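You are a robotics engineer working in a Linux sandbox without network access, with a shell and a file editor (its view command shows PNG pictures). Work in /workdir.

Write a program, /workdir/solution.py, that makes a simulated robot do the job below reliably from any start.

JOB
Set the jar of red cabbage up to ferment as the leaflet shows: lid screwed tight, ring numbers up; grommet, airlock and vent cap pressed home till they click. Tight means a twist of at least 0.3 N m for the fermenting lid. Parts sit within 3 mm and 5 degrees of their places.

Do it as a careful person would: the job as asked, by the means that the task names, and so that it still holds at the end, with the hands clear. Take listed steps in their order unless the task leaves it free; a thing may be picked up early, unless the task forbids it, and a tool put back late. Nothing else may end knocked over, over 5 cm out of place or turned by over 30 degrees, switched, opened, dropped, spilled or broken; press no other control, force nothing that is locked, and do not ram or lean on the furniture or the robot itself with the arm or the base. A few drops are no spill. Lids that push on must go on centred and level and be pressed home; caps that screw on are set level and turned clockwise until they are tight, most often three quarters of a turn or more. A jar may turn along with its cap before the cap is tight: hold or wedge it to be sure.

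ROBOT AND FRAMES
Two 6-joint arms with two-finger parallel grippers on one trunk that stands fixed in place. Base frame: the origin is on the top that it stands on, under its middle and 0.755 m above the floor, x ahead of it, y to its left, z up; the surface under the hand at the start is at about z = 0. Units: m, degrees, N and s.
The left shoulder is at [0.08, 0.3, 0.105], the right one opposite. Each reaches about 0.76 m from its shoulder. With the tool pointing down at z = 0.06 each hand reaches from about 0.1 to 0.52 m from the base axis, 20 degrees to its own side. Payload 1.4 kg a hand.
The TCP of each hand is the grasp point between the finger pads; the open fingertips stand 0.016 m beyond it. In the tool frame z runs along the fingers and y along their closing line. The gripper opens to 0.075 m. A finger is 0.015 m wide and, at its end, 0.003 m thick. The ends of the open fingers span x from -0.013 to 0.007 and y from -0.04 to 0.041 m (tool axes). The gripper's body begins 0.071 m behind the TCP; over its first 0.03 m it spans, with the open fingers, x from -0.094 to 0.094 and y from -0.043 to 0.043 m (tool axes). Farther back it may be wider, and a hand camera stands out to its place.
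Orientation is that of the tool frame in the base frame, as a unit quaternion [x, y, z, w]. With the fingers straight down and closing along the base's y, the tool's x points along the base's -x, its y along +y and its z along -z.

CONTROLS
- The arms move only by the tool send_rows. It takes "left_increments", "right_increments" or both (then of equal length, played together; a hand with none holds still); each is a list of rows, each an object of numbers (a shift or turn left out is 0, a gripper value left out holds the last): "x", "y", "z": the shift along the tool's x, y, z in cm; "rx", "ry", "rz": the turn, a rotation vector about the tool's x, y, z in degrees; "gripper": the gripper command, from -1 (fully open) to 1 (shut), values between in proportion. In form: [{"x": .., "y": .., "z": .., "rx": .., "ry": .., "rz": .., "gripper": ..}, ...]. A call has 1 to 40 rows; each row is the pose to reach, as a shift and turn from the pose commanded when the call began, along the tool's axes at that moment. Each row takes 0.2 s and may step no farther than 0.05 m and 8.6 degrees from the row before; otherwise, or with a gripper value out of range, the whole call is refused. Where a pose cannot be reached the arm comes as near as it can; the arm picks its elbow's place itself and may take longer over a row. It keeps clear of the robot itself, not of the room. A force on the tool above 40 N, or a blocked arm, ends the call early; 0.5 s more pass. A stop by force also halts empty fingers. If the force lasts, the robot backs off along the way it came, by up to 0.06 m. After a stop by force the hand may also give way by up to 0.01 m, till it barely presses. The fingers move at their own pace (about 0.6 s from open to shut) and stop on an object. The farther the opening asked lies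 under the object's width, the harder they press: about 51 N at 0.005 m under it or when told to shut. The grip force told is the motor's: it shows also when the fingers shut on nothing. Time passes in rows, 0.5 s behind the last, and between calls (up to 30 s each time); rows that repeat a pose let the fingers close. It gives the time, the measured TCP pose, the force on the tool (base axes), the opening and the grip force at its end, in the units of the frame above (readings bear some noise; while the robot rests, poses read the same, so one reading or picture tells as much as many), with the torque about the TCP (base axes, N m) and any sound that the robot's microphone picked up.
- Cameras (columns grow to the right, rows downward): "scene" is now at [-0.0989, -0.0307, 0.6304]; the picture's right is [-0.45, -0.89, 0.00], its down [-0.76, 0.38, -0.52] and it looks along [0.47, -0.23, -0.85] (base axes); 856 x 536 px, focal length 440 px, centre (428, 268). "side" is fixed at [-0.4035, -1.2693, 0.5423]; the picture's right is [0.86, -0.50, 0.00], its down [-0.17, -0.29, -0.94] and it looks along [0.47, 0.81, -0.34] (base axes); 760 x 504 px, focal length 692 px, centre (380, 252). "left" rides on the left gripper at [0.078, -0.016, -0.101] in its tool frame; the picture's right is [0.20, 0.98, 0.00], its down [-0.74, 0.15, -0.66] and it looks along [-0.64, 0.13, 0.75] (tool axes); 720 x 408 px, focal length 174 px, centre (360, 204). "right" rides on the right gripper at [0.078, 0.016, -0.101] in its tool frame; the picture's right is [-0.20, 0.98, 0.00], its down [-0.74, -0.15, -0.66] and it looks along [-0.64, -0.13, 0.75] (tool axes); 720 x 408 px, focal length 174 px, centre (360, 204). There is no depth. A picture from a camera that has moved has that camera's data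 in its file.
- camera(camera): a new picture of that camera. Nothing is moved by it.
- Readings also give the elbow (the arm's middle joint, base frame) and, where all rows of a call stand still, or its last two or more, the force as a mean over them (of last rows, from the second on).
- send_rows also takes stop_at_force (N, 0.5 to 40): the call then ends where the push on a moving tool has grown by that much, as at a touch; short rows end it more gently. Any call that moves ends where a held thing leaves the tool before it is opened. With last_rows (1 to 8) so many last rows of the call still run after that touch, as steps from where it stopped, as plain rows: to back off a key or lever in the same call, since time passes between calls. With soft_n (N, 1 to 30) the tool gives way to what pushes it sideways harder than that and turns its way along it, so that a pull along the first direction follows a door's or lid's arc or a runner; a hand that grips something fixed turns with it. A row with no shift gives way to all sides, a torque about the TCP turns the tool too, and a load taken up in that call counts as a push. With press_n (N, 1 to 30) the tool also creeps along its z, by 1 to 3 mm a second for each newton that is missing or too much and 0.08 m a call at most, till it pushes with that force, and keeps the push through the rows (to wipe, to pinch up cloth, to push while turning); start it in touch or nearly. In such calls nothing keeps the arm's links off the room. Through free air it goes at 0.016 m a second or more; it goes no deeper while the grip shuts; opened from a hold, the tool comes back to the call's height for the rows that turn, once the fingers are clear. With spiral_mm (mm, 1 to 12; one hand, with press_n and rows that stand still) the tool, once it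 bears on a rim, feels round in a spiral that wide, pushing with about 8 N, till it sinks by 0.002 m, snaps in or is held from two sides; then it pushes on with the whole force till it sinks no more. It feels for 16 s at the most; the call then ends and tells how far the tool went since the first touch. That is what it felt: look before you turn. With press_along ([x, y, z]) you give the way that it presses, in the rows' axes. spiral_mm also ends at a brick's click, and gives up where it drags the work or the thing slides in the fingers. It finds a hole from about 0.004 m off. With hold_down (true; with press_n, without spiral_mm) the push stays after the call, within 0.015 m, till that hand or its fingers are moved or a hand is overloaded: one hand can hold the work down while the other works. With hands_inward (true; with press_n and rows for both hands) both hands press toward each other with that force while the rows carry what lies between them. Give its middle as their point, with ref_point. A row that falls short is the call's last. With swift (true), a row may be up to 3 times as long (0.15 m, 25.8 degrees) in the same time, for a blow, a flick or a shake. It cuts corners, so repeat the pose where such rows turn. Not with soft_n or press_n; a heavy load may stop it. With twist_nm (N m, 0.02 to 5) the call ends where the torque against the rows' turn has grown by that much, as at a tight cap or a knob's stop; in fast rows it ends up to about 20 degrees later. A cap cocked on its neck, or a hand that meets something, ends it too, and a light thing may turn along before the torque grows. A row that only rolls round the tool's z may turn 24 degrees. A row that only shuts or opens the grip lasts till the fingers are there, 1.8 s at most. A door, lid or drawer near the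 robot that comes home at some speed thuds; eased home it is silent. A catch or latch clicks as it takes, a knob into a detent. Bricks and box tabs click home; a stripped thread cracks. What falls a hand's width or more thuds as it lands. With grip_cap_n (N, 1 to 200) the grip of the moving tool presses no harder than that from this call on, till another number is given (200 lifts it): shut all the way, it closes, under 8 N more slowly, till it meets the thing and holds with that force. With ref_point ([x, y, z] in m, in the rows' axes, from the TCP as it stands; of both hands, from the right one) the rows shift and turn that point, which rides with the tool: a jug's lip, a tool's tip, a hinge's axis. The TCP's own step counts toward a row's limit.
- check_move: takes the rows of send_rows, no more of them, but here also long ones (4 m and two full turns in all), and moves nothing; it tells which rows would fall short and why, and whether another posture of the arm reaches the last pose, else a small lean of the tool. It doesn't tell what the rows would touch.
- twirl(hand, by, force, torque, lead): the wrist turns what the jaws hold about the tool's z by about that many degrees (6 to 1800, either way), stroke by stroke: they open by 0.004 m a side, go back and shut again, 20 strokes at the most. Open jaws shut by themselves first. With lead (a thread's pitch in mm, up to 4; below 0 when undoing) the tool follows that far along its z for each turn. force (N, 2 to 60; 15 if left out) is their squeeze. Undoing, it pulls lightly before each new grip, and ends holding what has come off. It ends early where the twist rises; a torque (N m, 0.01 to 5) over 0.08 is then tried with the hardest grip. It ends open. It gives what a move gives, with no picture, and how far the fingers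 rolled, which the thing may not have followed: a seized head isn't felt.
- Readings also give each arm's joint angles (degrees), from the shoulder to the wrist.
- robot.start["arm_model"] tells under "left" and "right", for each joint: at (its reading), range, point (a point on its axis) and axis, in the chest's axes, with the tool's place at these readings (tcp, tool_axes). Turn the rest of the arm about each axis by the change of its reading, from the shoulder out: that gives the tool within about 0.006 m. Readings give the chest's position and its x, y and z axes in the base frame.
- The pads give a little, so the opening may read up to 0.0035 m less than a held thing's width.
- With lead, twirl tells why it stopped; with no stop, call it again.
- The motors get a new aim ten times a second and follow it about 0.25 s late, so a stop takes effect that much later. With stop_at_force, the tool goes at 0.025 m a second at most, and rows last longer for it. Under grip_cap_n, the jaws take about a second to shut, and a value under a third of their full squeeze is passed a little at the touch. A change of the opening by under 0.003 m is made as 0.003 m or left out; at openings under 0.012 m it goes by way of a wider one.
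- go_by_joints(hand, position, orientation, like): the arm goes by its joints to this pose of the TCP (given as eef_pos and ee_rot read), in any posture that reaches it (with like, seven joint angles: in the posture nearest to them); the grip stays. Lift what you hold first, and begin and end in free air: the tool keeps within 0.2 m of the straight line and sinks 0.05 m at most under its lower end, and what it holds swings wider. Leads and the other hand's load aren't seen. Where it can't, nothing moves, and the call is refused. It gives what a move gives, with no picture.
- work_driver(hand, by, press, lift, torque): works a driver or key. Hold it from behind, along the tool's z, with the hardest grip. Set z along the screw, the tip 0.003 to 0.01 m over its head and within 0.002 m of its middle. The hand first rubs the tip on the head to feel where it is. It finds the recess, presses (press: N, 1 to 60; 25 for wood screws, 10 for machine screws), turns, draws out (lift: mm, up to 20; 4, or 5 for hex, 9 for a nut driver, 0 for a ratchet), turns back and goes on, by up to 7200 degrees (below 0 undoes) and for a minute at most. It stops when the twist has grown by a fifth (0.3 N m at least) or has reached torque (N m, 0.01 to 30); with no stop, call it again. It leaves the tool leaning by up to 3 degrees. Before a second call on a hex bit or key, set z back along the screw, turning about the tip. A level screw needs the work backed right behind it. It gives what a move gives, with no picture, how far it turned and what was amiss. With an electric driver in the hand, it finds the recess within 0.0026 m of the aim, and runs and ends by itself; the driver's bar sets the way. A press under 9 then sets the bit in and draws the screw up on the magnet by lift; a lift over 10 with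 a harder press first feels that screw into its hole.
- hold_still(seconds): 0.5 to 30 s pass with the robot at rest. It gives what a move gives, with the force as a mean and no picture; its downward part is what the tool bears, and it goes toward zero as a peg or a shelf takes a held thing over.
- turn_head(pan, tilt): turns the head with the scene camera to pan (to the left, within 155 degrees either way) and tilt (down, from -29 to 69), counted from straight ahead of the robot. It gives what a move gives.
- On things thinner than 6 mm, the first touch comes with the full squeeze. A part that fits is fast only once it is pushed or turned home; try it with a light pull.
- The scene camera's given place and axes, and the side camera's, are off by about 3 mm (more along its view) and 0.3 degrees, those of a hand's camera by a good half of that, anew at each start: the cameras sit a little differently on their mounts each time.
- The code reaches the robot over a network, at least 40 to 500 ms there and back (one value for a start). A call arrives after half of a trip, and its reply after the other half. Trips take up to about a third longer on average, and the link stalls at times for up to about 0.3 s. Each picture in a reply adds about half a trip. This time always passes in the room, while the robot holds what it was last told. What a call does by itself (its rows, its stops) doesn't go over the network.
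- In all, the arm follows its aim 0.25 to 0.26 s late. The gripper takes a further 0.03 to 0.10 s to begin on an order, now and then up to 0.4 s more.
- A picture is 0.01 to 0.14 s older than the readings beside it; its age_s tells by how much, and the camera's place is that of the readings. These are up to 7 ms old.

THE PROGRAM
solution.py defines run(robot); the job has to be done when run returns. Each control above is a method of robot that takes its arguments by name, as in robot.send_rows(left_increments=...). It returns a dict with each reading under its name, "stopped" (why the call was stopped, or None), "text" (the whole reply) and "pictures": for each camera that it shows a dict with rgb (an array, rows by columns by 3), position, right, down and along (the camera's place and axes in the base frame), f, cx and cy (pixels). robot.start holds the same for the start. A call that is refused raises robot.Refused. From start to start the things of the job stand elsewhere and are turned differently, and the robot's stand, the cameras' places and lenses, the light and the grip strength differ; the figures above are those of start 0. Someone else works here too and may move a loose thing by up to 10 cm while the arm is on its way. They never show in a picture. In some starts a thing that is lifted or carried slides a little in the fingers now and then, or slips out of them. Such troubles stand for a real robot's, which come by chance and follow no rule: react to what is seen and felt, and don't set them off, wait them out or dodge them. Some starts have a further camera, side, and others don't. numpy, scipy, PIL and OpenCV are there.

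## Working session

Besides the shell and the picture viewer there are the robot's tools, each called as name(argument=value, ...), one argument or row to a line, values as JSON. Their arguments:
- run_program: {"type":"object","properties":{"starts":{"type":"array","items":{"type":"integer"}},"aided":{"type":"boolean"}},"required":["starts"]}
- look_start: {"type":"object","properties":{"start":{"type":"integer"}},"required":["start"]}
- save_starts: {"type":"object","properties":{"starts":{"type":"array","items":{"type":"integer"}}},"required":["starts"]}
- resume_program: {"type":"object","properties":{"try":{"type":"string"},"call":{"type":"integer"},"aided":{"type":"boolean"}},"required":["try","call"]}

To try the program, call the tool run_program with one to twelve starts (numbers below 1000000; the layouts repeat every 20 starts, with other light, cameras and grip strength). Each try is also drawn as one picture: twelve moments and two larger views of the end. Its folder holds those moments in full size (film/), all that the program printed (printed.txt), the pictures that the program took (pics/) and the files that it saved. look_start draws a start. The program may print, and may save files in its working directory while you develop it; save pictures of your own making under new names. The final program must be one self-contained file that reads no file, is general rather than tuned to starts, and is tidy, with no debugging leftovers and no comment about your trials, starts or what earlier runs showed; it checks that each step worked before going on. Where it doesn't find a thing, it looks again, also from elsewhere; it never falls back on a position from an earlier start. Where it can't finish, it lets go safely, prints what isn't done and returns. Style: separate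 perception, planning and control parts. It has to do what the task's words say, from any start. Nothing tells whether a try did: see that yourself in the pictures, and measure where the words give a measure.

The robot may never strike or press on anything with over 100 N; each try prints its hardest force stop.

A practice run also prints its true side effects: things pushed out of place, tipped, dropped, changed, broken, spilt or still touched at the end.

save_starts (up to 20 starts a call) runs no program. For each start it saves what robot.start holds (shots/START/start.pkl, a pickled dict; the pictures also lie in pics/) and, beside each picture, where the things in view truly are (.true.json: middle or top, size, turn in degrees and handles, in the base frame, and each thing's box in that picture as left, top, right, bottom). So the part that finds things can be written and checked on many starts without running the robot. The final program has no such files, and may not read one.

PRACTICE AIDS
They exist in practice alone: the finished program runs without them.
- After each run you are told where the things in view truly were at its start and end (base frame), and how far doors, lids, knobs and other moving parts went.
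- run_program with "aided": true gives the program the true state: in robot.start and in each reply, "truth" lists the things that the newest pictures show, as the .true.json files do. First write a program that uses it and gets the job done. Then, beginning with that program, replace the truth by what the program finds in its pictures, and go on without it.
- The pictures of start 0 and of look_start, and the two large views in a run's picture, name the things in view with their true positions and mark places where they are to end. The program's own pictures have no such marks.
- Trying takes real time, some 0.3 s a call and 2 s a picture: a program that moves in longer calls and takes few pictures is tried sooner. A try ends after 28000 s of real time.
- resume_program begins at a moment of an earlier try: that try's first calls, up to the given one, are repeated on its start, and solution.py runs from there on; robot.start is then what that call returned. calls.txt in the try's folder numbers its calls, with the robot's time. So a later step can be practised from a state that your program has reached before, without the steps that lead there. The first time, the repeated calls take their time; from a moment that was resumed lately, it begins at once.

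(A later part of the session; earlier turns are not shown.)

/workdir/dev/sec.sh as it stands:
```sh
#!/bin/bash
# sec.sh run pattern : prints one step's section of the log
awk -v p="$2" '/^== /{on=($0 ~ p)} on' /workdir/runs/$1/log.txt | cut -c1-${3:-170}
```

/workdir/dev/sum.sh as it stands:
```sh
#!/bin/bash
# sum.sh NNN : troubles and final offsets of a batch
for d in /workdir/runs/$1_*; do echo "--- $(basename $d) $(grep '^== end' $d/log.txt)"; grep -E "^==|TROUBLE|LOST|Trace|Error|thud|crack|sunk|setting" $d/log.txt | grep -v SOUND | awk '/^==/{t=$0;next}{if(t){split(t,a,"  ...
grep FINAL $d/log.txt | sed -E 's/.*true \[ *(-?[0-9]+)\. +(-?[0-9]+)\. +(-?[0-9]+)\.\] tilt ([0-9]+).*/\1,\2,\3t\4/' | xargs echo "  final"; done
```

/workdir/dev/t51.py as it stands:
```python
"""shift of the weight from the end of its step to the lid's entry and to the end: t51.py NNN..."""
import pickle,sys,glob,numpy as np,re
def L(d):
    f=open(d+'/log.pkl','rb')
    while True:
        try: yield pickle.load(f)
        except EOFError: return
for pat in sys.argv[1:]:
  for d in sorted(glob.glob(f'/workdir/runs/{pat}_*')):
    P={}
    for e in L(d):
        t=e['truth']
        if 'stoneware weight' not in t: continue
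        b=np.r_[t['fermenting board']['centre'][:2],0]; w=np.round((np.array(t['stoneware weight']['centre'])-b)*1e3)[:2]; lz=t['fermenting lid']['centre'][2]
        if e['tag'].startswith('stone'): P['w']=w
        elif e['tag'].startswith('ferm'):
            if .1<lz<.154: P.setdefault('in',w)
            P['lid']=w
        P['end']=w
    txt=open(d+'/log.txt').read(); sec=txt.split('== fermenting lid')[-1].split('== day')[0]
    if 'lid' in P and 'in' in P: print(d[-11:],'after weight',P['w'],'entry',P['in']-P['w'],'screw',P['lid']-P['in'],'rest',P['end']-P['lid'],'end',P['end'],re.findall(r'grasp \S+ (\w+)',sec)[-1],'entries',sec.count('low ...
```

run_program(
  starts=[100,101,102,103,105,107,111,113,92,69,86,96],
  aided=true,
)

```text
start 100: the program ran to its end; ended at 834 s after 493 calls; force stops 0; side effects: none; picture: runs/029_start100/film.png
truly, at the start (base frame, m): press plate middle [0.163, 0.039, 0.029], turned 141.0 degrees; stoneware weight middle [0.359, -0.071, 0.028], turned 69.0 degrees; day counter ring middle [0.288, -0.486, 0.015], turned 140.0 degrees; airlock float middle [0.201, -0.357, 0.026], turned -103.0 degrees; fermenting lid middle [0.305, 0.135, 0.037], turned -39.0 degrees; grommet middle [0.221, -0.143, 0.021], turned 6.0 degrees; airlock middle [0.246, -0.627, 0.016], turned -76.0 degrees; vent cap middle [0.426, -0.2, 0.015], turned -26.0 degrees; jar of red cabbage middle [0.3, -0.17, 0.075], turned -90.0 degrees; fermenting board middle [0.3, -0.17, 0.019], turned -90.0 degrees; candlestick middle [0.648, 0.203, 0.07], turned -88.0 degrees; dinner candle middle [0.647, 0.204, 0.238], turned 97.0 degrees; candlestick middle [0.685, 0.363, 0.07], turned -95.0 degrees; dinner candle middle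 [0.684, 0.365, 0.238], turned 89.0 degrees; leaflet middle [0.665, -0.1, 0.133], turned -90.0 degrees; serving turntable middle [0.58, -0.618, 0.022], turned to -0.0 degrees (shut 0.0, open 360.0)
truly, at the end (base frame, m): press plate middle [0.3, -0.171, 0.113], turned 9.0 degrees; stoneware weight middle [0.3, -0.171, 0.111], turned 61.0 degrees; day counter ring middle [0.3, -0.17, 0.164], turned -123.0 degrees; airlock float middle [0.299, -0.169, 0.212], turned -113.0 degrees; fermenting lid middle [0.3, -0.17, 0.146], turned 144.0 degrees; grommet middle [0.3, -0.17, 0.171], turned 31.0 degrees; airlock middle [0.3, -0.17, 0.203], turned -5.0 degrees; vent cap middle [0.3, -0.17, 0.239], turned -24.0 degrees; jar of red cabbage middle [0.3, -0.17, 0.075], turned -95.0 degrees; fermenting board middle [0.3, -0.17, 0.019], turned -90.0 degrees; serving turntable middle [0.58, -0.618, 0.022], turned to -0.0 degrees (shut 0.0, open 360.0); dinner candle middle [0.684, 0.365, 0.238], turned 89.0 degrees; dinner candle middle [0.647, 0.204, 0.238], turned 97.0 degrees
truly, parts that move: serving turntable turns from 0 (shut) to 360 (open) degrees: -0 at the start, -0 to -0 on the way, -0 at the end

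start 101: the program ran to its end; ended at 877 s after 468 calls; force stops 0; side effects: none; picture: runs/029_start101/film.png
truly, at the start (base frame, m): press plate middle [0.199, 0.048, 0.033], turned -81.0 degrees; stoneware weight middle [0.404, 0.101, 0.028], turned 124.0 degrees; day counter ring middle [0.297, -0.27, 0.017], turned 18.0 degrees; airlock float middle [0.201, -0.288, 0.026], turned 96.0 degrees; fermenting lid middle [0.232, 0.204, 0.037], turned 37.0 degrees; grommet middle [0.286, -0.198, 0.021], turned -130.0 degrees; airlock middle [0.4, -0.219, 0.028], turned -162.0 degrees; vent cap middle [0.214, -0.349, 0.018], turned 71.0 degrees; jar of red cabbage middle [0.3, -0.07, 0.075], turned -90.0 degrees; fermenting board middle [0.3, -0.07, 0.019], turned -90.0 degrees; candlestick middle [0.693, 0.319, 0.07], turned -79.0 degrees; dinner candle middle [0.693, 0.32, 0.238], turned 105.0 degrees; candlestick middle [0.678, 0.48, 0.07], turned -92.0 degrees; dinner candle middle [0.678, 0.482, 0.238], turned 93.0 degrees; leaflet middle [0.665, 0.0, 0.133], turned -90.0 degrees; serving turntable middle [0.644, -0.636, 0.022], turned to -0.0 degrees (shut 0.0, open 360.0)
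truly, at the end (base frame, m): press plate middle [0.3, -0.069, 0.113], turned -112.0 degrees; stoneware weight middle [0.3, -0.069, 0.111], turned 92.0 degrees; day counter ring middle [0.301, -0.069, 0.164], turned 44.0 degrees; airlock float middle [0.302, -0.069, 0.212], turned 97.0 degrees; fermenting lid middle [0.3, -0.069, 0.146], turned -114.0 degrees; grommet middle [0.3, -0.069, 0.171], turned -99.0 degrees; airlock middle [0.3, -0.069, 0.203], turned -150.0 degrees; vent cap middle [0.3, -0.069, 0.239], turned 79.0 degrees; jar of red cabbage middle [0.3, -0.069, 0.075], turned -92.0 degrees; fermenting board middle [0.3, -0.07, 0.019], turned -90.0 degrees; dinner candle middle [0.678, 0.482, 0.238], turned 93.0 degrees
truly, parts that move: serving turntable turns from 0 (shut) to 360 (open) degrees: -0 at the start, -0 to -0 on the way, -0 at the end

start 102: the program ran to its end; ended at 811 s after 435 calls; force stops 0; side effects: none; picture: runs/029_start102/film.png
truly, at the start (base frame, m): press plate middle [0.443, 0.018, 0.028], turned -7.0 degrees; stoneware weight middle [0.402, 0.161, 0.028], turned -66.0 degrees; day counter ring middle [0.382, -0.223, 0.017], turned 83.0 degrees; airlock float middle [0.181, -0.026, 0.026], turned -6.0 degrees; fermenting lid middle [0.221, 0.323, 0.037], turned -179.0 degrees; grommet middle [0.256, -0.263, 0.021], turned 170.0 degrees; airlock middle [0.285, -0.187, 0.028], turned -110.0 degrees; vent cap middle [0.26, -0.058, 0.018], turned -128.0 degrees; serving turntable middle [0.614, -0.414, 0.022], turned to -0.0 degrees (shut 0.0, open 360.0); jar of red cabbage middle [0.3, 0.03, 0.075], turned -90.0 degrees; candlestick middle [0.667, 0.4, 0.07], turned -90.0 degrees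; fermenting board middle [0.3, 0.03, 0.019], turned -90.0 degrees; dinner candle middle [0.667, 0.402, 0.238], turned 94.0 degrees; salt shaker middle [0.605, -0.523, 0.06], turned -82.0 degrees; leaflet middle [0.665, 0.1, 0.133], turned -90.0 degrees; pepper shaker middle [0.656, -0.515, 0.06], turned -82.0 degrees
truly, at the end (base frame, m): press plate middle [0.3, 0.031, 0.113], turned 8.0 degrees; stoneware weight middle [0.3, 0.031, 0.111], turned -96.0 degrees; day counter ring middle [0.3, 0.03, 0.164], turned 123.0 degrees; airlock float middle [0.3, 0.03, 0.212], turned 9.0 degrees; fermenting lid middle [0.3, 0.03, 0.146], turned 50.0 degrees; grommet middle [0.3, 0.03, 0.171], turned 166.0 degrees; airlock middle [0.3, 0.03, 0.203], turned -172.0 degrees; vent cap middle [0.3, 0.03, 0.239], turned -149.0 degrees; salt shaker middle [0.605, -0.523, 0.06], turned -82.0 degrees; serving turntable middle [0.614, -0.414, 0.022], turned to -0.0 degrees (shut 0.0, open 360.0); jar of red cabbage middle [0.3, 0.03, 0.075], turned -93.0 degrees; dinner candle middle [0.667, 0.402, 0.238], turned 94.0 degrees; fermenting board middle [0.3, 0.03, 0.019], turned -90.0 degrees; pepper shaker middle [0.656, -0.515, 0.06], turned -82.0 degrees; candlestick middle [0.667, 0.4, 0.07], turned -90.0 degrees
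truly, parts that move: serving turntable turns from 0 (shut) to 360 (open) degrees: -0 at the start, -0 to -0 on the way, -0 at the end

start 103: the program ran to its end; ended at 982 s after 609 calls; force stops 0; side effects: none; picture: runs/029_start103/film.png
truly, at the start (base frame, m): press plate middle [0.278, 0.068, 0.033], turned -64.0 degrees; stoneware weight middle [0.401, 0.103, 0.028], turned -86.0 degrees; day counter ring middle [0.184, -0.242, 0.017], turned -108.0 degrees; airlock float middle [0.324, -0.245, 0.026], turned -108.0 degrees; fermenting lid middle [0.199, 0.187, 0.037], turned -85.0 degrees; grommet middle [0.315, -0.173, 0.021], turned -90.0 degrees; airlock middle [0.413, -0.305, 0.028], turned -59.0 degrees; vent cap middle [0.346, -0.32, 0.018], turned 99.0 degrees; jar of red cabbage middle [0.3, -0.07, 0.075], turned -90.0 degrees; candlestick middle [0.645, 0.319, 0.07], turned -73.0 degrees; dinner candle middle [0.645, 0.32, 0.238], turned 111.0 degrees; fermenting board middle [0.3, -0.07, 0.019], turned -90.0 degrees; candlestick middle [0.649, 0.474, 0.07], turned -83.0 degrees; dinner candle middle [0.649, 0.475, 0.238], turned 101.0 degrees; leaflet middle [0.665, 0.0, 0.133], turned -90.0 degrees
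truly, at the end (base frame, m): press plate middle [0.298, -0.069, 0.113], turned -63.0 degrees; stoneware weight middle [0.299, -0.069, 0.111], turned -31.0 degrees; day counter ring middle [0.301, -0.07, 0.164], turned 173.0 degrees; airlock float middle [0.3, -0.069, 0.212], turned -81.0 degrees; fermenting lid middle [0.3, -0.07, 0.146], turned 134.0 degrees; grommet middle [0.3, -0.07, 0.171], turned -162.0 degrees; airlock middle [0.3, -0.07, 0.203], turned -149.0 degrees; vent cap middle [0.3, -0.07, 0.239], turned 161.0 degrees; jar of red cabbage middle [0.3, -0.07, 0.075], turned -93.0 degrees; fermenting board middle [0.3, -0.07, 0.019], turned -90.0 degrees; dinner candle middle [0.649, 0.475, 0.238], turned 101.0 degrees; dinner candle middle [0.645, 0.32, 0.238], turned 111.0 degrees; candlestick middle [0.649, 0.474, 0.07], turned -83.0 degrees; candlestick middle [0.645, 0.319, 0.07], turned -73.0 degrees
truly, parts that move: serving turntable turns from 0 (shut) to 360 (open) degrees: -0 at the start, -0 to -0 on the way, -0 at the end

start 105: the program ran to its end; ended at 890 s after 452 calls; force stops 0; side effects: none; picture: runs/029_start105/film.png
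truly, at the start (base frame, m): press plate middle [0.196, 0.001, 0.033], turned -179.0 degrees; stoneware weight middle [0.386, 0.029, 0.028], turned -73.0 degrees; day counter ring middle [0.394, -0.088, 0.017], turned 97.0 degrees; airlock float middle [0.436, -0.2, 0.014], turned 12.0 degrees; fermenting lid middle [0.255, 0.192, 0.037], turned -103.0 degrees; grommet middle [0.161, -0.135, 0.009], turned -174.0 degrees; airlock middle [0.327, -0.25, 0.028], turned 39.0 degrees; vent cap middle [0.266, -0.298, 0.018], turned 178.0 degrees; jar of red cabbage middle [0.3, -0.07, 0.075], turned -90.0 degrees; fermenting board middle [0.3, -0.07, 0.019], turned -90.0 degrees; candlestick middle [0.675, 0.345, 0.07], turned -96.0 degrees; dinner candle middle [0.675, 0.346, 0.238], turned 88.0 degrees; candlestick middle [0.691, 0.472, 0.07], turned -82.0 degrees; dinner candle middle [0.69, 0.474, 0.238], turned 102.0 degrees; leaflet middle [0.665, 0.0, 0.133], turned -90.0 degrees; serving turntable middle [0.653, -0.59, 0.022], turned to -0.0 degrees (shut 0.0, open 360.0)
truly, at the end (base frame, m): press plate middle [0.3, -0.071, 0.113], turned 170.0 degrees; stoneware weight middle [0.299, -0.071, 0.111], turned -101.0 degrees; day counter ring middle [0.3, -0.069, 0.164], turned 145.0 degrees; airlock float middle [0.301, -0.068, 0.212], turned 54.0 degrees; fermenting lid middle [0.3, -0.07, 0.146], turned 105.0 degrees; grommet middle [0.3, -0.07, 0.171], turned -135.0 degrees; airlock middle [0.3, -0.07, 0.203], turned -67.0 degrees; vent cap middle [0.3, -0.07, 0.24], turned -89.0 degrees; jar of red cabbage middle [0.3, -0.07, 0.075], turned -95.0 degrees; fermenting board middle [0.3, -0.07, 0.019], turned -90.0 degrees; dinner candle middle [0.675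, 0.346, 0.238], turned 88.0 degrees; dinner candle middle [0.69, 0.474, 0.238], turned 102.0 degrees
truly, parts that move: serving turntable turns from 0 (shut) to 360 (open) degrees: -0 at the start, -0 to -0 on the way, -0 at the end

start 107: the program ran to its end; ended at 541 s after 256 calls; force stops 0; side effects: none; picture: runs/029_start107/film.png
truly, at the start (base frame, m): press plate middle [0.245, 0.065, 0.033], turned -90.0 degrees; stoneware weight middle [0.429, -0.016, 0.025], turned -123.0 degrees; day counter ring middle [0.171, -0.194, 0.014], turned 113.0 degrees; airlock float middle [0.312, -0.266, 0.026], turned -111.0 degrees; fermenting lid middle [0.233, 0.179, 0.037], turned -66.0 degrees; grommet middle [0.186, -0.127, 0.021], turned 5.0 degrees; airlock middle [0.483, -0.216, 0.016], turned -20.0 degrees; vent cap middle [0.395, -0.104, 0.018], turned -15.0 degrees; jar of red cabbage middle [0.3, -0.07, 0.075], turned -90.0 degrees; dinner candle middle [0.649, 0.305, 0.238], turned 66.0 degrees; candlestick middle [0.649, 0.304, 0.07], turned -118.0 degrees; fermenting board middle [0.3, -0.07, 0.019], turned -90.0 degrees; serving turntable middle [0.65, -0.512, 0.022], turned to -0.0 degrees (shut 0.0, open 360.0); dinner candle middle [0.7, 0.489, 0.238], turned 98.0 degrees; candlestick middle [0.701, 0.488, 0.07], turned -86.0 degrees; leaflet middle [0.665, 0.0, 0.133], turned -90.0 degrees
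truly, at the end (base frame, m): press plate middle [0.298, -0.071, 0.113], turned -114.0 degrees; stoneware weight middle [0.299, -0.07, 0.111], turned -149.0 degrees; day counter ring middle [0.171, -0.194, 0.014], turned 113.0 degrees; airlock float middle [0.312, -0.266, 0.026], turned -111.0 degrees; fermenting lid middle [0.3, -0.07, 0.146], turned 135.0 degrees; grommet middle [0.186, -0.127, 0.021], turned 5.0 degrees; airlock middle [0.483, -0.216, 0.016], turned -20.0 degrees; vent cap middle [0.395, -0.104, 0.018], turned -15.0 degrees; jar of red cabbage middle [0.3, -0.07, 0.075], turned -95.0 degrees; fermenting board middle [0.3, -0.07, 0.019], turned -90.0 degrees; dinner candle middle [0.649, 0.305, 0.238], turned 66.0 degrees
truly, parts that move: serving turntable turns from 0 (shut) to 360 (open) degrees: -0 at the start, -0 to -0 on the way, -0 at the end
Not done: day counter ring, grommet, airlock, airlock float, vent cap (right hand out of reach, approached as far as the arm can)

start 111: the program ran to its end; ended at 1203 s after 558 calls; force stops 0; side effects: none; picture: runs/029_start111/film.png
truly, at the start (base frame, m): press plate middle [0.15, 0.141, 0.033], turned -177.0 degrees; stoneware weight middle [0.385, 0.067, 0.024], turned 161.0 degrees; day counter ring middle [0.376, -0.2, 0.015], turned 75.0 degrees; airlock float middle [0.148, -0.365, 0.026], turned -86.0 degrees; fermenting lid middle [0.25, 0.175, 0.037], turned -90.0 degrees; grommet middle [0.306, -0.242, 0.021], turned -66.0 degrees; airlock middle [0.329, -0.474, 0.016], turned 117.0 degrees; vent cap middle [0.387, -0.324, 0.012], turned -20.0 degrees; candlestick middle [0.596, 0.314, 0.07], turned -115.0 degrees; dinner candle middle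 [0.597, 0.315, 0.238], turned 70.0 degrees; jar of red cabbage middle [0.25, -0.07, 0.075], turned -90.0 degrees; fermenting board middle [0.25, -0.07, 0.019], turned -90.0 degrees; dinner candle middle [0.647, 0.464, 0.238], turned 89.0 degrees; leaflet middle [0.615, 0.0, 0.133], turned -90.0 degrees; serving turntable middle [0.602, -0.625, 0.022], turned to -0.0 degrees (shut 0.0, open 360.0)
truly, at the end (base frame, m): press plate middle [0.25, -0.071, 0.113], turned 148.0 degrees; stoneware weight middle [0.25, -0.071, 0.111], turned 108.0 degrees; day counter ring middle [0.25, -0.071, 0.165], turned 104.0 degrees; airlock float middle [0.148, -0.365, 0.026], turned -87.0 degrees; fermenting lid middle [0.25, -0.07, 0.146], turned 133.0 degrees; grommet middle [0.285, -0.08, 0.151], turned -41.0 degrees; airlock middle [0.329, -0.474, 0.016], turned 117.0 degrees; vent cap middle [0.388, -0.324, 0.012], turned -19.0 degrees; dinner candle middle [0.597, 0.315, 0.238], turned 70.0 degrees; jar of red cabbage middle [0.25, -0.07, 0.075], turned -93.0 degrees; fermenting board middle [0.25, -0.07, 0.019], turned -90.0 degrees; candlestick middle [0.596, 0.314, 0.07], turned -115.0 degrees; dinner candle middle [0.647, 0.464, 0.238], turned 89.0 degrees; candlestick middle [0.647, 0.462, 0.07], turned -95.0 degrees
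truly, parts that move: serving turntable turns from 0 (shut) to 360 (open) degrees: -0 at the start, -0 to -0 on the way, -0 at the end
Not done: grommet, airlock, airlock float, vent cap (the grommet is nowhere to be seen)

start 113: the program ran to its end; ended at 757 s after 504 calls; force stops 0; side effects: none; picture: runs/029_start113/film.png
truly, at the start (base frame, m): press plate middle [0.184, 0.167, 0.033], turned 11.0 degrees; stoneware weight middle [0.411, 0.105, 0.028], turned 88.0 degrees; day counter ring middle [0.424, -0.322, 0.016], turned 41.0 degrees; airlock float middle [0.321, -0.319, 0.026], turned 51.0 degrees; fermenting lid middle [0.221, 0.063, 0.037], turned -10.0 degrees; grommet middle [0.371, -0.244, 0.021], turned 129.0 degrees; airlock middle [0.444, -0.258, 0.019], turned -90.0 degrees; vent cap middle [0.341, -0.386, 0.015], turned -32.0 degrees; jar of red cabbage middle [0.3, -0.07, 0.075], turned -90.0 degrees; candlestick middle [0.65, 0.319, 0.07], turned -125.0 degrees; dinner candle middle [0.65, 0.32, 0.238], turned 60.0 degrees; fermenting board middle [0.3, -0.07, 0.019], turned -90.0 degrees; candlestick middle [0.638, 0.48, 0.07], turned -96.0 degrees; dinner candle middle [0.638, 0.481, 0.238], turned 89.0 degrees; leaflet middle [0.665, 0.0, 0.133], turned -90.0 degrees; serving turntable middle [0.644, -0.623, 0.022], turned to -0.0 degrees (shut 0.0, open 360.0)
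truly, at the end (base frame, m): press plate middle [0.3, -0.069, 0.113], turned -27.0 degrees; stoneware weight middle [0.3, -0.069, 0.111], turned 53.0 degrees; day counter ring middle [0.3, -0.069, 0.164], turned 58.0 degrees; airlock float middle [0.302, -0.069, 0.212], turned 97.0 degrees; fermenting lid middle [0.3, -0.07, 0.146], turned -135.0 degrees; grommet middle [0.3, -0.07, 0.171], turned 147.0 degrees; airlock middle [0.3, -0.07, 0.203], turned -89.0 degrees; vent cap middle [0.3, -0.07, 0.239], turned 71.0 degrees; jar of red cabbage middle [0.3, -0.07, 0.075], turned -92.0 degrees; fermenting board middle [0.3, -0.07, 0.019], turned -90.0 degrees; dinner candle middle [0.638, 0.481, 0.238], turned 89.0 degrees; dinner candle middle [0.65, 0.32, 0.238], turned 60.0 degrees; candlestick middle [0.638, 0.48, 0.07], turned -96.0 degrees; candlestick middle [0.65, 0.319, 0.07], turned -125.0 degrees
truly, parts that move: serving turntable turns from 0 (shut) to 360 (open) degrees: -0 at the start, -0 to -0 on the way, -0 at the end

start 92: the program ran to its end; ended at 1212 s after 588 calls; force stops 0; side effects: none; picture: runs/029_start92/film.png
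truly, at the start (base frame, m): press plate middle [0.197, 0.197, 0.033], turned 156.0 degrees; stoneware weight middle [0.418, 0.204, 0.028], turned 61.0 degrees; day counter ring middle [0.213, -0.152, 0.017], turned -95.0 degrees; airlock float middle [0.155, -0.031, 0.01], turned -73.0 degrees; fermenting lid middle [0.253, 0.336, 0.037], turned 95.0 degrees; grommet middle [0.164, 0.077, 0.009], turned 10.0 degrees; airlock middle [0.394, -0.089, 0.028], turned -17.0 degrees; vent cap middle [0.37, -0.172, 0.018], turned 103.0 degrees; jar of red cabbage middle [0.3, 0.13, 0.075], turned -90.0 degrees; fermenting board middle [0.3, 0.13, 0.019], turned -90.0 degrees; serving turntable middle [0.632, -0.371, 0.022], turned to -0.0 degrees (shut 0.0, open 360.0); salt shaker middle [0.593, -0.474, 0.06], turned -98.0 degrees; leaflet middle [0.665, 0.2, 0.133], turned -90.0 degrees; pepper shaker middle [0.644, -0.48, 0.06], turned -98.0 degrees; candlestick middle [0.648, 0.489, 0.07], turned -83.0 degrees; dinner candle middle [0.648, 0.49, 0.238], turned 102.0 degrees
truly, at the end (base frame, m): press plate middle [0.301, 0.128, 0.113], turned 160.0 degrees; stoneware weight middle [0.301, 0.128, 0.111], turned 39.0 degrees; day counter ring middle [0.3, 0.131, 0.165], turned -40.0 degrees; airlock float middle [0.301, 0.129, 0.212], turned 129.0 degrees; fermenting lid middle [0.3, 0.13, 0.146], turned -69.0 degrees; grommet middle [0.3, 0.13, 0.171], turned 1.0 degrees; airlock middle [0.3, 0.13, 0.203], turned -129.0 degrees; vent cap middle [0.3, 0.13, 0.239], turned 134.0 degrees; jar of red cabbage middle [0.3, 0.13, 0.075], turned -94.0 degrees; fermenting board middle [0.3, 0.13, 0.019], turned -90.0 degrees; salt shaker middle [0.593, -0.474, 0.06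], turned -98.0 degrees; dinner candle middle [0.648, 0.49, 0.238], turned 102.0 degrees; serving turntable middle [0.632, -0.371, 0.022], turned to -0.0 degrees (shut 0.0, open 360.0); pepper shaker middle [0.644, -0.48, 0.06], turned -98.0 degrees; candlestick middle [0.648, 0.489, 0.07], turned -83.0 degrees
truly, parts that move: serving turntable turns from 0 (shut) to 360 (open) degrees: -0 at the start, -0 to -0 on the way, -0 at the end

start 69: the program ran to its end; ended at 691 s after 422 calls; force stops 0; side effects: none; picture: runs/029_start69/film.png
truly, at the start (base frame, m): press plate middle [0.203, 0.06, 0.033], turned 171.0 degrees; stoneware weight middle [0.445, 0.172, 0.022], turned 83.0 degrees; day counter ring middle [0.246, -0.184, 0.017], turned -170.0 degrees; airlock float middle [0.23, -0.282, 0.026], turned -123.0 degrees; fermenting lid middle [0.281, 0.192, 0.037], turned 143.0 degrees; grommet middle [0.211, -0.076, 0.021], turned -19.0 degrees; airlock middle [0.096, -0.05, 0.016], turned 134.0 degrees; vent cap middle [0.389, -0.085, 0.018], turned -31.0 degrees; candlestick middle [0.63, 0.388, 0.07], turned -96.0 degrees; dinner candle middle [0.63, 0.389, 0.238], turned 88.0 degrees; jar of red cabbage middle [0.3, -0.02, 0.075], turned -90.0 degrees; fermenting board middle [0.3, -0.02, 0.019], turned -90.0 degrees; leaflet middle [0.665, 0.05, 0.133], turned -90.0 degrees; serving turntable middle [0.625, -0.556, 0.022], turned to -0.0 degrees (shut 0.0, open 360.0); candlestick middle [0.682, 0.529, 0.07], turned -88.0 degrees; dinner candle middle [0.682, 0.531, 0.238], turned 96.0 degrees
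truly, at the end (base frame, m): press plate middle [0.3, -0.02, 0.113], turned 156.0 degrees; stoneware weight middle [0.301, -0.02, 0.111], turned 31.0 degrees; day counter ring middle [0.3, -0.02, 0.164], turned -178.0 degrees; airlock float middle [0.3, -0.02, 0.213], turned -97.0 degrees; fermenting lid middle [0.3, -0.02, 0.146], turned -9.0 degrees; grommet middle [0.3, -0.021, 0.171], turned -23.0 degrees; airlock middle [0.3, -0.021, 0.203], turned -147.0 degrees; vent cap middle [0.3, -0.021, 0.239], turned -84.0 degrees; dinner candle middle [0.63, 0.389, 0.238], turned 88.0 degrees; candlestick middle [0.63, 0.388, 0.07], turned -96.0 degrees; jar of red cabbage middle [0.3, -0.02, 0.075], turned -95.0 degrees; serving turntable middle [0.625, -0.556, 0.022], turned to -0.0 degrees (shut 0.0, open 360.0); fermenting board middle [0.3, -0.02, 0.019], turned -90.0 degrees; dinner candle middle [0.682, 0.531, 0.238], turned 96.0 degrees
truly, parts that move: serving turntable turns from 0 (shut) to 360 (open) degrees: -0 at the start, -0 to -0 on the way, -0 at the end

start 86: the program ran to its end; ended at 759 s after 430 calls; force stops 0; side effects: none; picture: runs/029_start86/film.png
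truly, at the start (base frame, m): press plate middle [0.133, 0.166, 0.033], turned 6.0 degrees; stoneware weight middle [0.39, 0.106, 0.023], turned 62.0 degrees; day counter ring middle [0.159, -0.265, 0.017], turned -23.0 degrees; airlock float middle [0.225, -0.231, 0.026], turned 130.0 degrees; fermenting lid middle [0.263, 0.305, 0.034], turned 54.0 degrees; grommet middle [0.384, -0.107, 0.011], turned 106.0 degrees; airlock middle [0.253, -0.124, 0.028], turned 120.0 degrees; vent cap middle [0.323, -0.283, 0.018], turned -134.0 degrees; candlestick middle [0.617, 0.379, 0.07], turned -106.0 degrees; dinner candle middle [0.617, 0.38, 0.238], turned 78.0 degrees; jar of red cabbage middle [0.25, -0.02, 0.075], turned -90.0 degrees; leaflet middle [0.615, 0.05, 0.133], turned -90.0 degrees; fermenting board middle [0.25, -0.02, 0.019], turned -90.0 degrees; dinner candle middle [0.629, 0.52, 0.238], turned 81.0 degrees; candlestick middle [0.629, 0.519, 0.07], turned -103.0 degrees; serving turntable middle [0.585, -0.609, 0.022], turned to -0.0 degrees (shut 0.0, open 360.0)
truly, at the end (base frame, m): press plate middle [0.249, -0.018, 0.113], turned -62.0 degrees; stoneware weight middle [0.249, -0.018, 0.111], turned 11.0 degrees; day counter ring middle [0.25, -0.019, 0.164], turned -111.0 degrees; airlock float middle [0.25, -0.02, 0.212], turned 121.0 degrees; fermenting lid middle [0.25, -0.02, 0.146], turned 176.0 degrees; grommet middle [0.25, -0.02, 0.171], turned 107.0 degrees; airlock middle [0.25, -0.02, 0.203], turned -116.0 degrees; vent cap middle [0.25, -0.02, 0.239], turned -90.0 degrees; dinner candle middle [0.617, 0.38, 0.238], turned 78.0 degrees; dinner candle middle [0.629, 0.52, 0.238], turned 81.0 degrees; candlestick middle [0.617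, 0.379, 0.07], turned -106.0 degrees; jar of red cabbage middle [0.25, -0.02, 0.075], turned -93.0 degrees; serving turntable middle [0.585, -0.609, 0.022], turned to -0.0 degrees (shut 0.0, open 360.0); candlestick middle [0.629, 0.519, 0.07], turned -103.0 degrees; fermenting board middle [0.25, -0.02, 0.019], turned -90.0 degrees
truly, parts that move: serving turntable turns from 0 (shut) to 360 (open) degrees: -0 at the start, -0 to -0 on the way, -0 at the end

start 96: the program ran to its end; ended at 911 s after 493 calls; force stops 0; side effects: none; picture: runs/029_start96/film.png
truly, at the start (base frame, m): press plate middle [0.285, -0.083, 0.033], turned 24.0 degrees; stoneware weight middle [0.4, 0.153, 0.028], turned -164.0 degrees; day counter ring middle [0.411, -0.143, 0.017], turned -176.0 degrees; airlock float middle [0.161, -0.218, 0.01], turned -55.0 degrees; fermenting lid middle [0.28, 0.314, 0.037], turned -140.0 degrees; grommet middle [0.44, -0.012, 0.009], turned -77.0 degrees; airlock middle [0.376, -0.264, 0.028], turned -48.0 degrees; vent cap middle [0.303, -0.18, 0.018], turned 179.0 degrees; serving turntable middle [0.568, -0.433, 0.022], turned to -0.0 degrees (shut 0.0, open 360.0); jar of red cabbage middle [0.3, 0.03, 0.075], turned -90.0 degrees; salt shaker middle [0.558, -0.542, 0.06], turned -82.0 degrees; fermenting board middle [0.3, 0.03, 0.019], turned -90.0 degrees; candlestick middle [0.65, 0.455, 0.07], turned -105.0 degrees; dinner candle middle [0.65, 0.457, 0.238], turned 79.0 degrees; pepper shaker middle [0.609, -0.535, 0.06], turned -82.0 degrees; leaflet middle [0.665, 0.1, 0.133], turned -90.0 degrees
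truly, at the end (base frame, m): press plate middle [0.299, 0.031, 0.113], turned 8.0 degrees; stoneware weight middle [0.3, 0.031, 0.111], turned 178.0 degrees; day counter ring middle [0.3, 0.03, 0.164], turned -133.0 degrees; airlock float middle [0.3, 0.029, 0.212], turned 117.0 degrees; fermenting lid middle [0.3, 0.031, 0.146], turned 45.0 degrees; grommet middle [0.3, 0.031, 0.171], turned -53.0 degrees; airlock middle [0.3, 0.031, 0.203], turned -106.0 degrees; vent cap middle [0.3, 0.031, 0.239], turned -154.0 degrees; serving turntable middle [0.568, -0.433, 0.022], turned to -0.0 degrees (shut 0.0, open 360.0); salt shaker middle [0.558, -0.542, 0.06], turned -82.0 degrees; dinner candle middle [0.65, 0.457, 0.238], turned 79.0 degrees; jar of red cabbage middle [0.3, 0.031, 0.075], turned -91.0 degrees; pepper shaker middle [0.609, -0.535, 0.06], turned -82.0 degrees; fermenting board middle [0.3, 0.03, 0.019], turned -90.0 degrees; dinner candle middle [0.638, 0.586, 0.238], turned 91.0 degrees; candlestick middle [0.65, 0.455, 0.07], turned -105.0 degrees
truly, parts that move: serving turntable turns from 0 (shut) to 360 (open) degrees: -0 at the start, -0 to -0 on the way, -0 at the end
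```

```bash
cd /workdir; dev/sum.sh 029 130 | grep -v "sunk float\|== airlock float" | uniq -c | cut -c5-; python3 dev/t51.py 029
```

```text
  1 --- 029_start100 == end t=834 cpu 123 calls 493
  1  [== fermenting lid t=184 resume at 101 cpu 50]
  1 TROUBLE stopped in row 6 (right hand): the held thing left the tool true [  5. 315.  36.] tilt 16 
  1   LOST fermenting lid
  1   setting down at [-40.  200.   36.5] [-0. -0.  1.] cost 3.8872130972592167
  1   final 0,-1,113t0 0,-1,111t0 0,0,146t0 0,0,164t0 0,0,171t0 0,0,203t0 -1,1,212t0 0,0,239t0
  1 --- 029_start101 == end t=876 cpu 95 calls 468
  1  [== stoneware weight t=124 resume at 56 cpu 30]
  1 TROUBLE the stoneware weight is not in its place true [  2.  -1. 111.] tilt 0 
  1 TROUBLE the left arm finds no free way true [ -99. -218.   26.] tilt 0 
  1   final 0,1,113t0 0,1,111t0 0,1,146t0 1,1,164t0 0,1,171t0 0,1,203t0 2,1,212t0 0,1,239t0
  1 --- 029_start102 == end t=811 cpu 89 calls 435
  1   final 0,1,113t0 0,1,111t0 0,0,146t0 0,0,164t0 0,0,171t0 0,0,203t0 0,0,212t0 0,0,239t0
  1 --- 029_start103 == end t=982 cpu 109 calls 609
  1  [== stoneware weight t=108 resume at 52 cpu 31]
  1 TROUBLE the stoneware weight does not go in true [-14.   6. 159.] tilt 12 
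  1   setting down at [-60.  140.   27.5] [-0. -0.  1.] cost 4.659046105934452
  1   final -2,1,113t0 -1,1,111t0 0,0,146t0 1,0,164t0 0,0,171t0 0,0,203t0 0,1,212t0 0,0,239t0
  1 --- 029_start105 == end t=889 cpu 109 calls 452
  1  [== day counter ring t=397 resume at 214 cpu 58]
  1   setting down at [-60. 140.  17.] [-0.  0.  1.] cost 5.244664729702645
  1   final 0,-1,113t0 -1,-1,111t0 0,0,146t0 0,1,164t0 0,0,171t0 0,0,203t0 1,2,212t0 0,0,240t0
  1 --- 029_start107 == end t=541 cpu 66 calls 256
  1  [== day counter ring t=393 resume at 211 cpu 59]
  8 TROUBLE right hand out of reach, approached as far as the arm can true [-129. -124.   14.] tilt 21 
  1   final -2,-1,113t0 -1,0,111t0 0,0,146t0 -129,-124,14t21 -114,-57,21t0 183,-146,16t90 12,-196,26t0 95,-34,18t0
  1 --- 029_start111 == end t=1195 cpu 234 calls 558
  1  [== grommet t=409 resume at 252 cpu 46]
  1 TROUBLE stopped in row 18 (right hand): the held thing left the tool true [ 35. -10. 151.] tilt 54 
  1   LOST grommet
  1 TROUBLE the fingers do not get round the grommet true [ 35. -10. 151.] tilt 54 
  1 TROUBLE the grommet is nowhere to be seen true [ 35. -10. 151.] tilt 54 
  1 TROUBLE the fingers do not get round the grommet true [ 35. -10. 151.] tilt 54 
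  1 TROUBLE the grommet is nowhere to be seen true [ 35. -10. 151.] tilt 54 
  1   final 0,-1,113t0 0,-1,111t0 0,0,146t0 0,-1,165t0 35,-10,151t54 79,-404,16t90 -102,-295,26t0 138,-254,12t19
  1 --- 029_start113 == end t=757 cpu 87 calls 504
  1   final 0,1,113t0 0,1,111t0 0,0,146t0 0,1,164t0 0,0,171t0 0,0,203t0 2,1,212t0 0,0,239t0
  1 --- 029_start69 == end t=691 cpu 84 calls 422
  1   final 0,0,113t0 1,0,111t0 0,0,146t0 0,0,164t0 0,-1,171t0 0,-1,203t0 0,0,213t0 0,-1,239t0
  1 --- 029_start86 == end t=758 cpu 85 calls 430
  1  [== day counter ring t=325 resume at 189 cpu 44]
  1   setting down at [-60. 140.  17.] [-0.  0.  1.] cost 6.99332609842283
  1   final -1,2,113t0 -1,2,111t0 0,0,146t0 0,1,164t0 0,0,171t0 0,0,203t0 0,0,212t0 0,0,239t0
  1 --- 029_start92 == end t=1212 cpu 116 calls 588
  1  [== press plate t=41 resume at 18 cpu 22]
  1 TROUBLE the press plate is not in its place true [  2.  -1. 113.] tilt 0 
  1 TROUBLE the press plate is nowhere to be seen true [  2.  -1. 113.] tilt 0 
  1   final 1,-2,113t0 1,-2,111t0 0,0,146t0 0,1,165t0 0,0,171t0 0,0,203t0 1,-1,212t0 0,0,239t0
  1 --- 029_start96 == end t=910 cpu 110 calls 493
  1 TROUBLE the fingers do not get round the airlock float true [-139. -248.   10.] tilt 90 
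  1   setting down at [ 40.  200.   21.8] [1. 0. 0.] cost 5.459606483428585
  1   final -1,1,113t0 0,1,111t0 0,1,146t0 0,0,164t0 0,1,171t0 0,1,203t0 0,-1,212t0 0,1,239t0
29_start100 after weight [ 0. -1.] entry [ 0. -1.] screw [0. 1.] rest [0. 0.] end [ 0. -1.] 0 entries 1
29_start101 after weight [0. 1.] entry [-1.  0.] screw [0. 0.] rest [1. 0.] end [0. 1.] 0 entries 1
29_start102 after weight [-1.  0.] entry [0. 1.] screw [0. 0.] rest [1. 0.] end [0. 1.] 0 entries 2
29_start103 after weight [0. 1.] entry [-1. -1.] screw [0. 1.] rest [0. 0.] end [-1.  1.] 0 entries 1
29_start105 after weight [-1.  0.] entry [ 0. -1.] screw [0. 0.] rest [0. 0.] end [-1. -1.] 0 entries 1
29_start107 after weight [-1.  0.] entry [ 0. -1.] screw [0. 1.] rest [0. 0.] end [-1.  0.] 0 entries 1
29_start111 after weight [ 0. -1.] entry [0. 0.] screw [0. 0.] rest [0. 0.] end [ 0. -1.] right entries 1
29_start113 after weight [0. 0.] entry [0. 2.] screw [ 0. -1.] rest [0. 0.] end [0. 1.] left entries 1
029_start69 after weight [1. 0.] entry [-1.  1.] screw [ 1. -1.] rest [0. 0.] end [1. 0.] 0 entries 1
029_start86 after weight [0. 0.] entry [-1.  2.] screw [0. 0.] rest [0. 0.] end [-1.  2.] 0 entries 1
029_start92 after weight [ 1. -1.] entry [-1.  0.] screw [1. 0.] rest [ 0. -1.] end [ 1. -2.] 0 entries 1
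029_start96 after weight [0. 0.] entry [0. 1.] screw [0. 0.] rest [0. 0.] end [0. 1.] left entries 1
```

```bash
cd /workdir; dev/sec.sh 029_start107 "day counter" 200 | head -14; dev/sec.sh 029_start111 "grommet" 180 | grep -v "^       \|merits" | head -50
```

```text
== day counter ring t=393 resume at 211 cpu 59
grasp direct right lean 25 width 52 cost 4.3
  look c217 pics [64, 29] ring q0.80 (m0.83 s0.79 sh2.0) at [-129.2 -124.2   13. ] tilt 19.8 | true [-129. -124.   14.] tilt 21
  key right hand out of reach, approached as far as the arm can row 3 (row 3: the arm would meet the robot's body; short by 0.004 m and 1.0 degrees)
TROUBLE right hand out of reach, approached as far as the arm can true [-129. -124.   14.] tilt 21 
grasp direct right lean 18 width 52 cost 7.0
  look c222 pics [65, 29] ring q0.79 (m0.83 s0.77 sh2.0) at [-129.1 -123.9   14.3] tilt 20.2 | true [-129. -124.   14.] tilt 21
  key right hand out of reach, approached as far as the arm can row 2 (row 2: the arm would meet the robot's body; short by 0.007 m and 0.0 degrees)
TROUBLE right hand out of reach, approached as far as the arm can true [-129. -124.   14.] tilt 21 
grasp direct right lean 18 width 52 cost 8.6
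  look c227 pics [66, 29] ring q0.82 (m0.85 s0.80 sh2.0) at [-129.2 -123.6   14.4] tilt 19.9 | true [-129. -124.   14.] tilt 21
  key right hand out of reach, approached as far as the arm can row 2 (row 2: the arm would meet the robot's body; short by 0.012 m and 0.0 degrees)
TROUBLE right hand out of reach, approached as far as the arm can true [-129. -124.   14.] tilt 21 
grasp direct right lean 18 width 52 cost 10.6
== grommet t=409 resume at 252 cpu 46
grasp direct right lean 25 width 23 cost 3.8
  look c258 pics [82, 9, 11] grommet q0.88 (m0.82 s0.93 sh3.0) at [  55.5 -171.7   20.4] tilt 0.4 | true [  56. -172.   21.] tilt 0
  look c261 pics [83, 82] grommet q0.88 (m0.82 s0.92 sh2.0) at [  55.  -171.7   20.5] tilt 0.3 | true [  56. -172.   21.] tilt 0
  at grasp [ 0.71  0.28 -1.25 -0.04  0.3   0.03]
  look c263 pics [84, 82, 83] grommet q0.85 (m0.77 s0.89 sh3.0) at [  54.8 -171.9   20.6] tilt 0.4 | true [  56. -172.   21.] tilt 0
  at grasp [ 0.52  0.01 -0.66 -0.52  0.34  0.36]
  closed 19.6 force 3.9
STOPPED stopped in row 18 (right hand): the held thing left the tool; the commanded pose is now the measured one
  key stopped in row 18 (right hand) the held thing left the tool; the commanded pose is now the measured one
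TROUBLE stopped in row 18 (right hand): the held thing left the tool; the commanded pose is now the measured one true [ 35. -10. 151.] tilt 54 
  LOST grommet
  on jar c277 pics [85, 86, 87] grommet q0.63 (m0.56 s0.67 sh1.6) at [ 34.3 -10.  150.7] tilt 53.0 | true [ 35. -10. 151.] tilt 54
spot grommet None
  pic 101 left fit 0.00
  pic 106 right fit 0.00
spot grommet grommet q0.35 (m0.40 s0.32 sh3.5) at [-167.1  282.8    8.6] tilt 179.8 | true [ 35. -10. 151.] tilt 54
closer 3 grommet q0.48 (m0.54 s0.45 sh3.0) at [ 34.   -9.1 149.4] tilt 33.5 | true [ 35. -10. 151.] tilt 54 False
grasp direct left lean 25 width 23 cost 8.2
  look c328 pics [112, 110, 109] grommet q0.59 (m0.53 s0.64 sh2.1) at [ 33.7  -9.4 150.5] tilt 52.2 | true [ 35. -10. 151.] tilt 54
closer 3 grommet q0.54 (m0.50 s0.56 sh2.4) at [ 32.   -8.7 152.5] tilt 40.6 | true [ 35. -10. 151.] tilt 54 False
grasp direct left lean 25 width 23 cost 9.1
  look c338 pics [117, 115, 112] grommet q0.53 (m0.50 s0.56 sh1.8) at [ 32.1  -8.5 152.8] tilt 39.8 | true [ 35. -10. 151.] tilt 54
  look c340 pics [118, 112, 117] grommet q0.75 (m0.65 s0.82 sh1.4) at [ 32.9  -9.1 151.2] tilt 44.7 | true [ 35. -10. 151.] tilt 54
  at grasp [-2.82 -4.18 -2.41  0.59 -0.34  0.25]
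  look c342 pics [119, 117, 118] grommet q0.76 (m0.58 s0.87 sh1.1) at [ 33.2  -9.4 150.8] tilt 48.5 | true [ 35. -10. 151.] tilt 54
  at grasp [-1.74 -5.29 -1.33 -3.33  1.07  1.06]
TROUBLE the fingers do not get round the grommet true [ 35. -10. 151.] tilt 54 
closer 3 grommet q0.69 (m0.70 s0.69 sh2.4) at [ 34.   -9.7 150.6] tilt 51.4 | true [ 35. -10. 151.] tilt 54 False
grasp direct left lean 55 width 23 cost 12.6
  look c357 pics [123, 115, 120] grommet q0.69 (m0.63 s0.72 sh1.6) at [ 33.7  -9.9 151.6] tilt 49.6 | true [ 35. -10. 151.] tilt 54
  look c359 pics [120, 123] grommet q0.67 (m0.65 s0.81 sh0.8) at [ 32.7  -8.6 152.3] tilt 48.0 | true [ 35. -10. 151.] tilt 54
  at grasp [-3.58 -3.5  -0.38  0.35 -0.7  -0.31]
  look c361 pics [123] grommet q0.35 (m0.01 s1.00 sh0.1) at [ 31.8  -8.8 151.7] tilt 43.2 | true [ 35. -10. 151.] tilt 54
spot grommet None
spot grommet None
  pic 140 left fit 0.00
spot grommet grommet q0.35 (m0.34 s0.35 sh3.5) at [-166.6  282.2    8.7] tilt 180.0 | true [ 35. -10. 151.] tilt 54
TROUBLE the grommet is nowhere to be seen true [ 35. -10. 151.] tilt 54 
  on jar c409 pics [148, 149, 150] grommet q0.62 (m0.48 s0.75 sh0.9) at [ 33.8 -10.4 150. ] tilt 52.9 | true [ 35. -10. 151.] tilt 54
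spot grommet None
  pic 164 left fit 0.00
spot grommet grommet q0.35 (m0.35 s0.35 sh3.4) at [-166.7  282.2    8.8] tilt 179.8 | true [ 35. -10. 151.] tilt 54
closer 3 grommet q0.65 (m0.53 s0.72 sh2.5) at [ 33.9 -10.3 149.9] tilt 51.1 | true [ 35. -10. 151.] tilt 54 False
grasp direct left lean 25 width 23 cost 13.0
  look c459 pics [175, 173, 172] grommet q0.66 (m0.57 s0.71 sh1.8) at [ 34.3 -10.5 149.6] tilt 51.0 | true [ 35. -10. 151.] tilt 54
  look c461 pics [176, 172, 175] grommet q0.72 (m0.62 s0.78 sh1.2) at [ 33.3 -10.2 150. ] tilt 53.8 | true [ 35. -10. 151.] tilt 54
  at grasp [-2.8  -6.8  -2.85  1.22 -0.42  0.15]
  look c463 pics [177, 175, 176] grommet q0.75 (m0.56 s0.87 sh1.0) at [ 33.3 -10.1 150.6] tilt 56.1 | true [ 35. -10. 151.] tilt 54
  at grasp [-1.62 -7.64 -1.2  -2.15  1.53  0.96]
```

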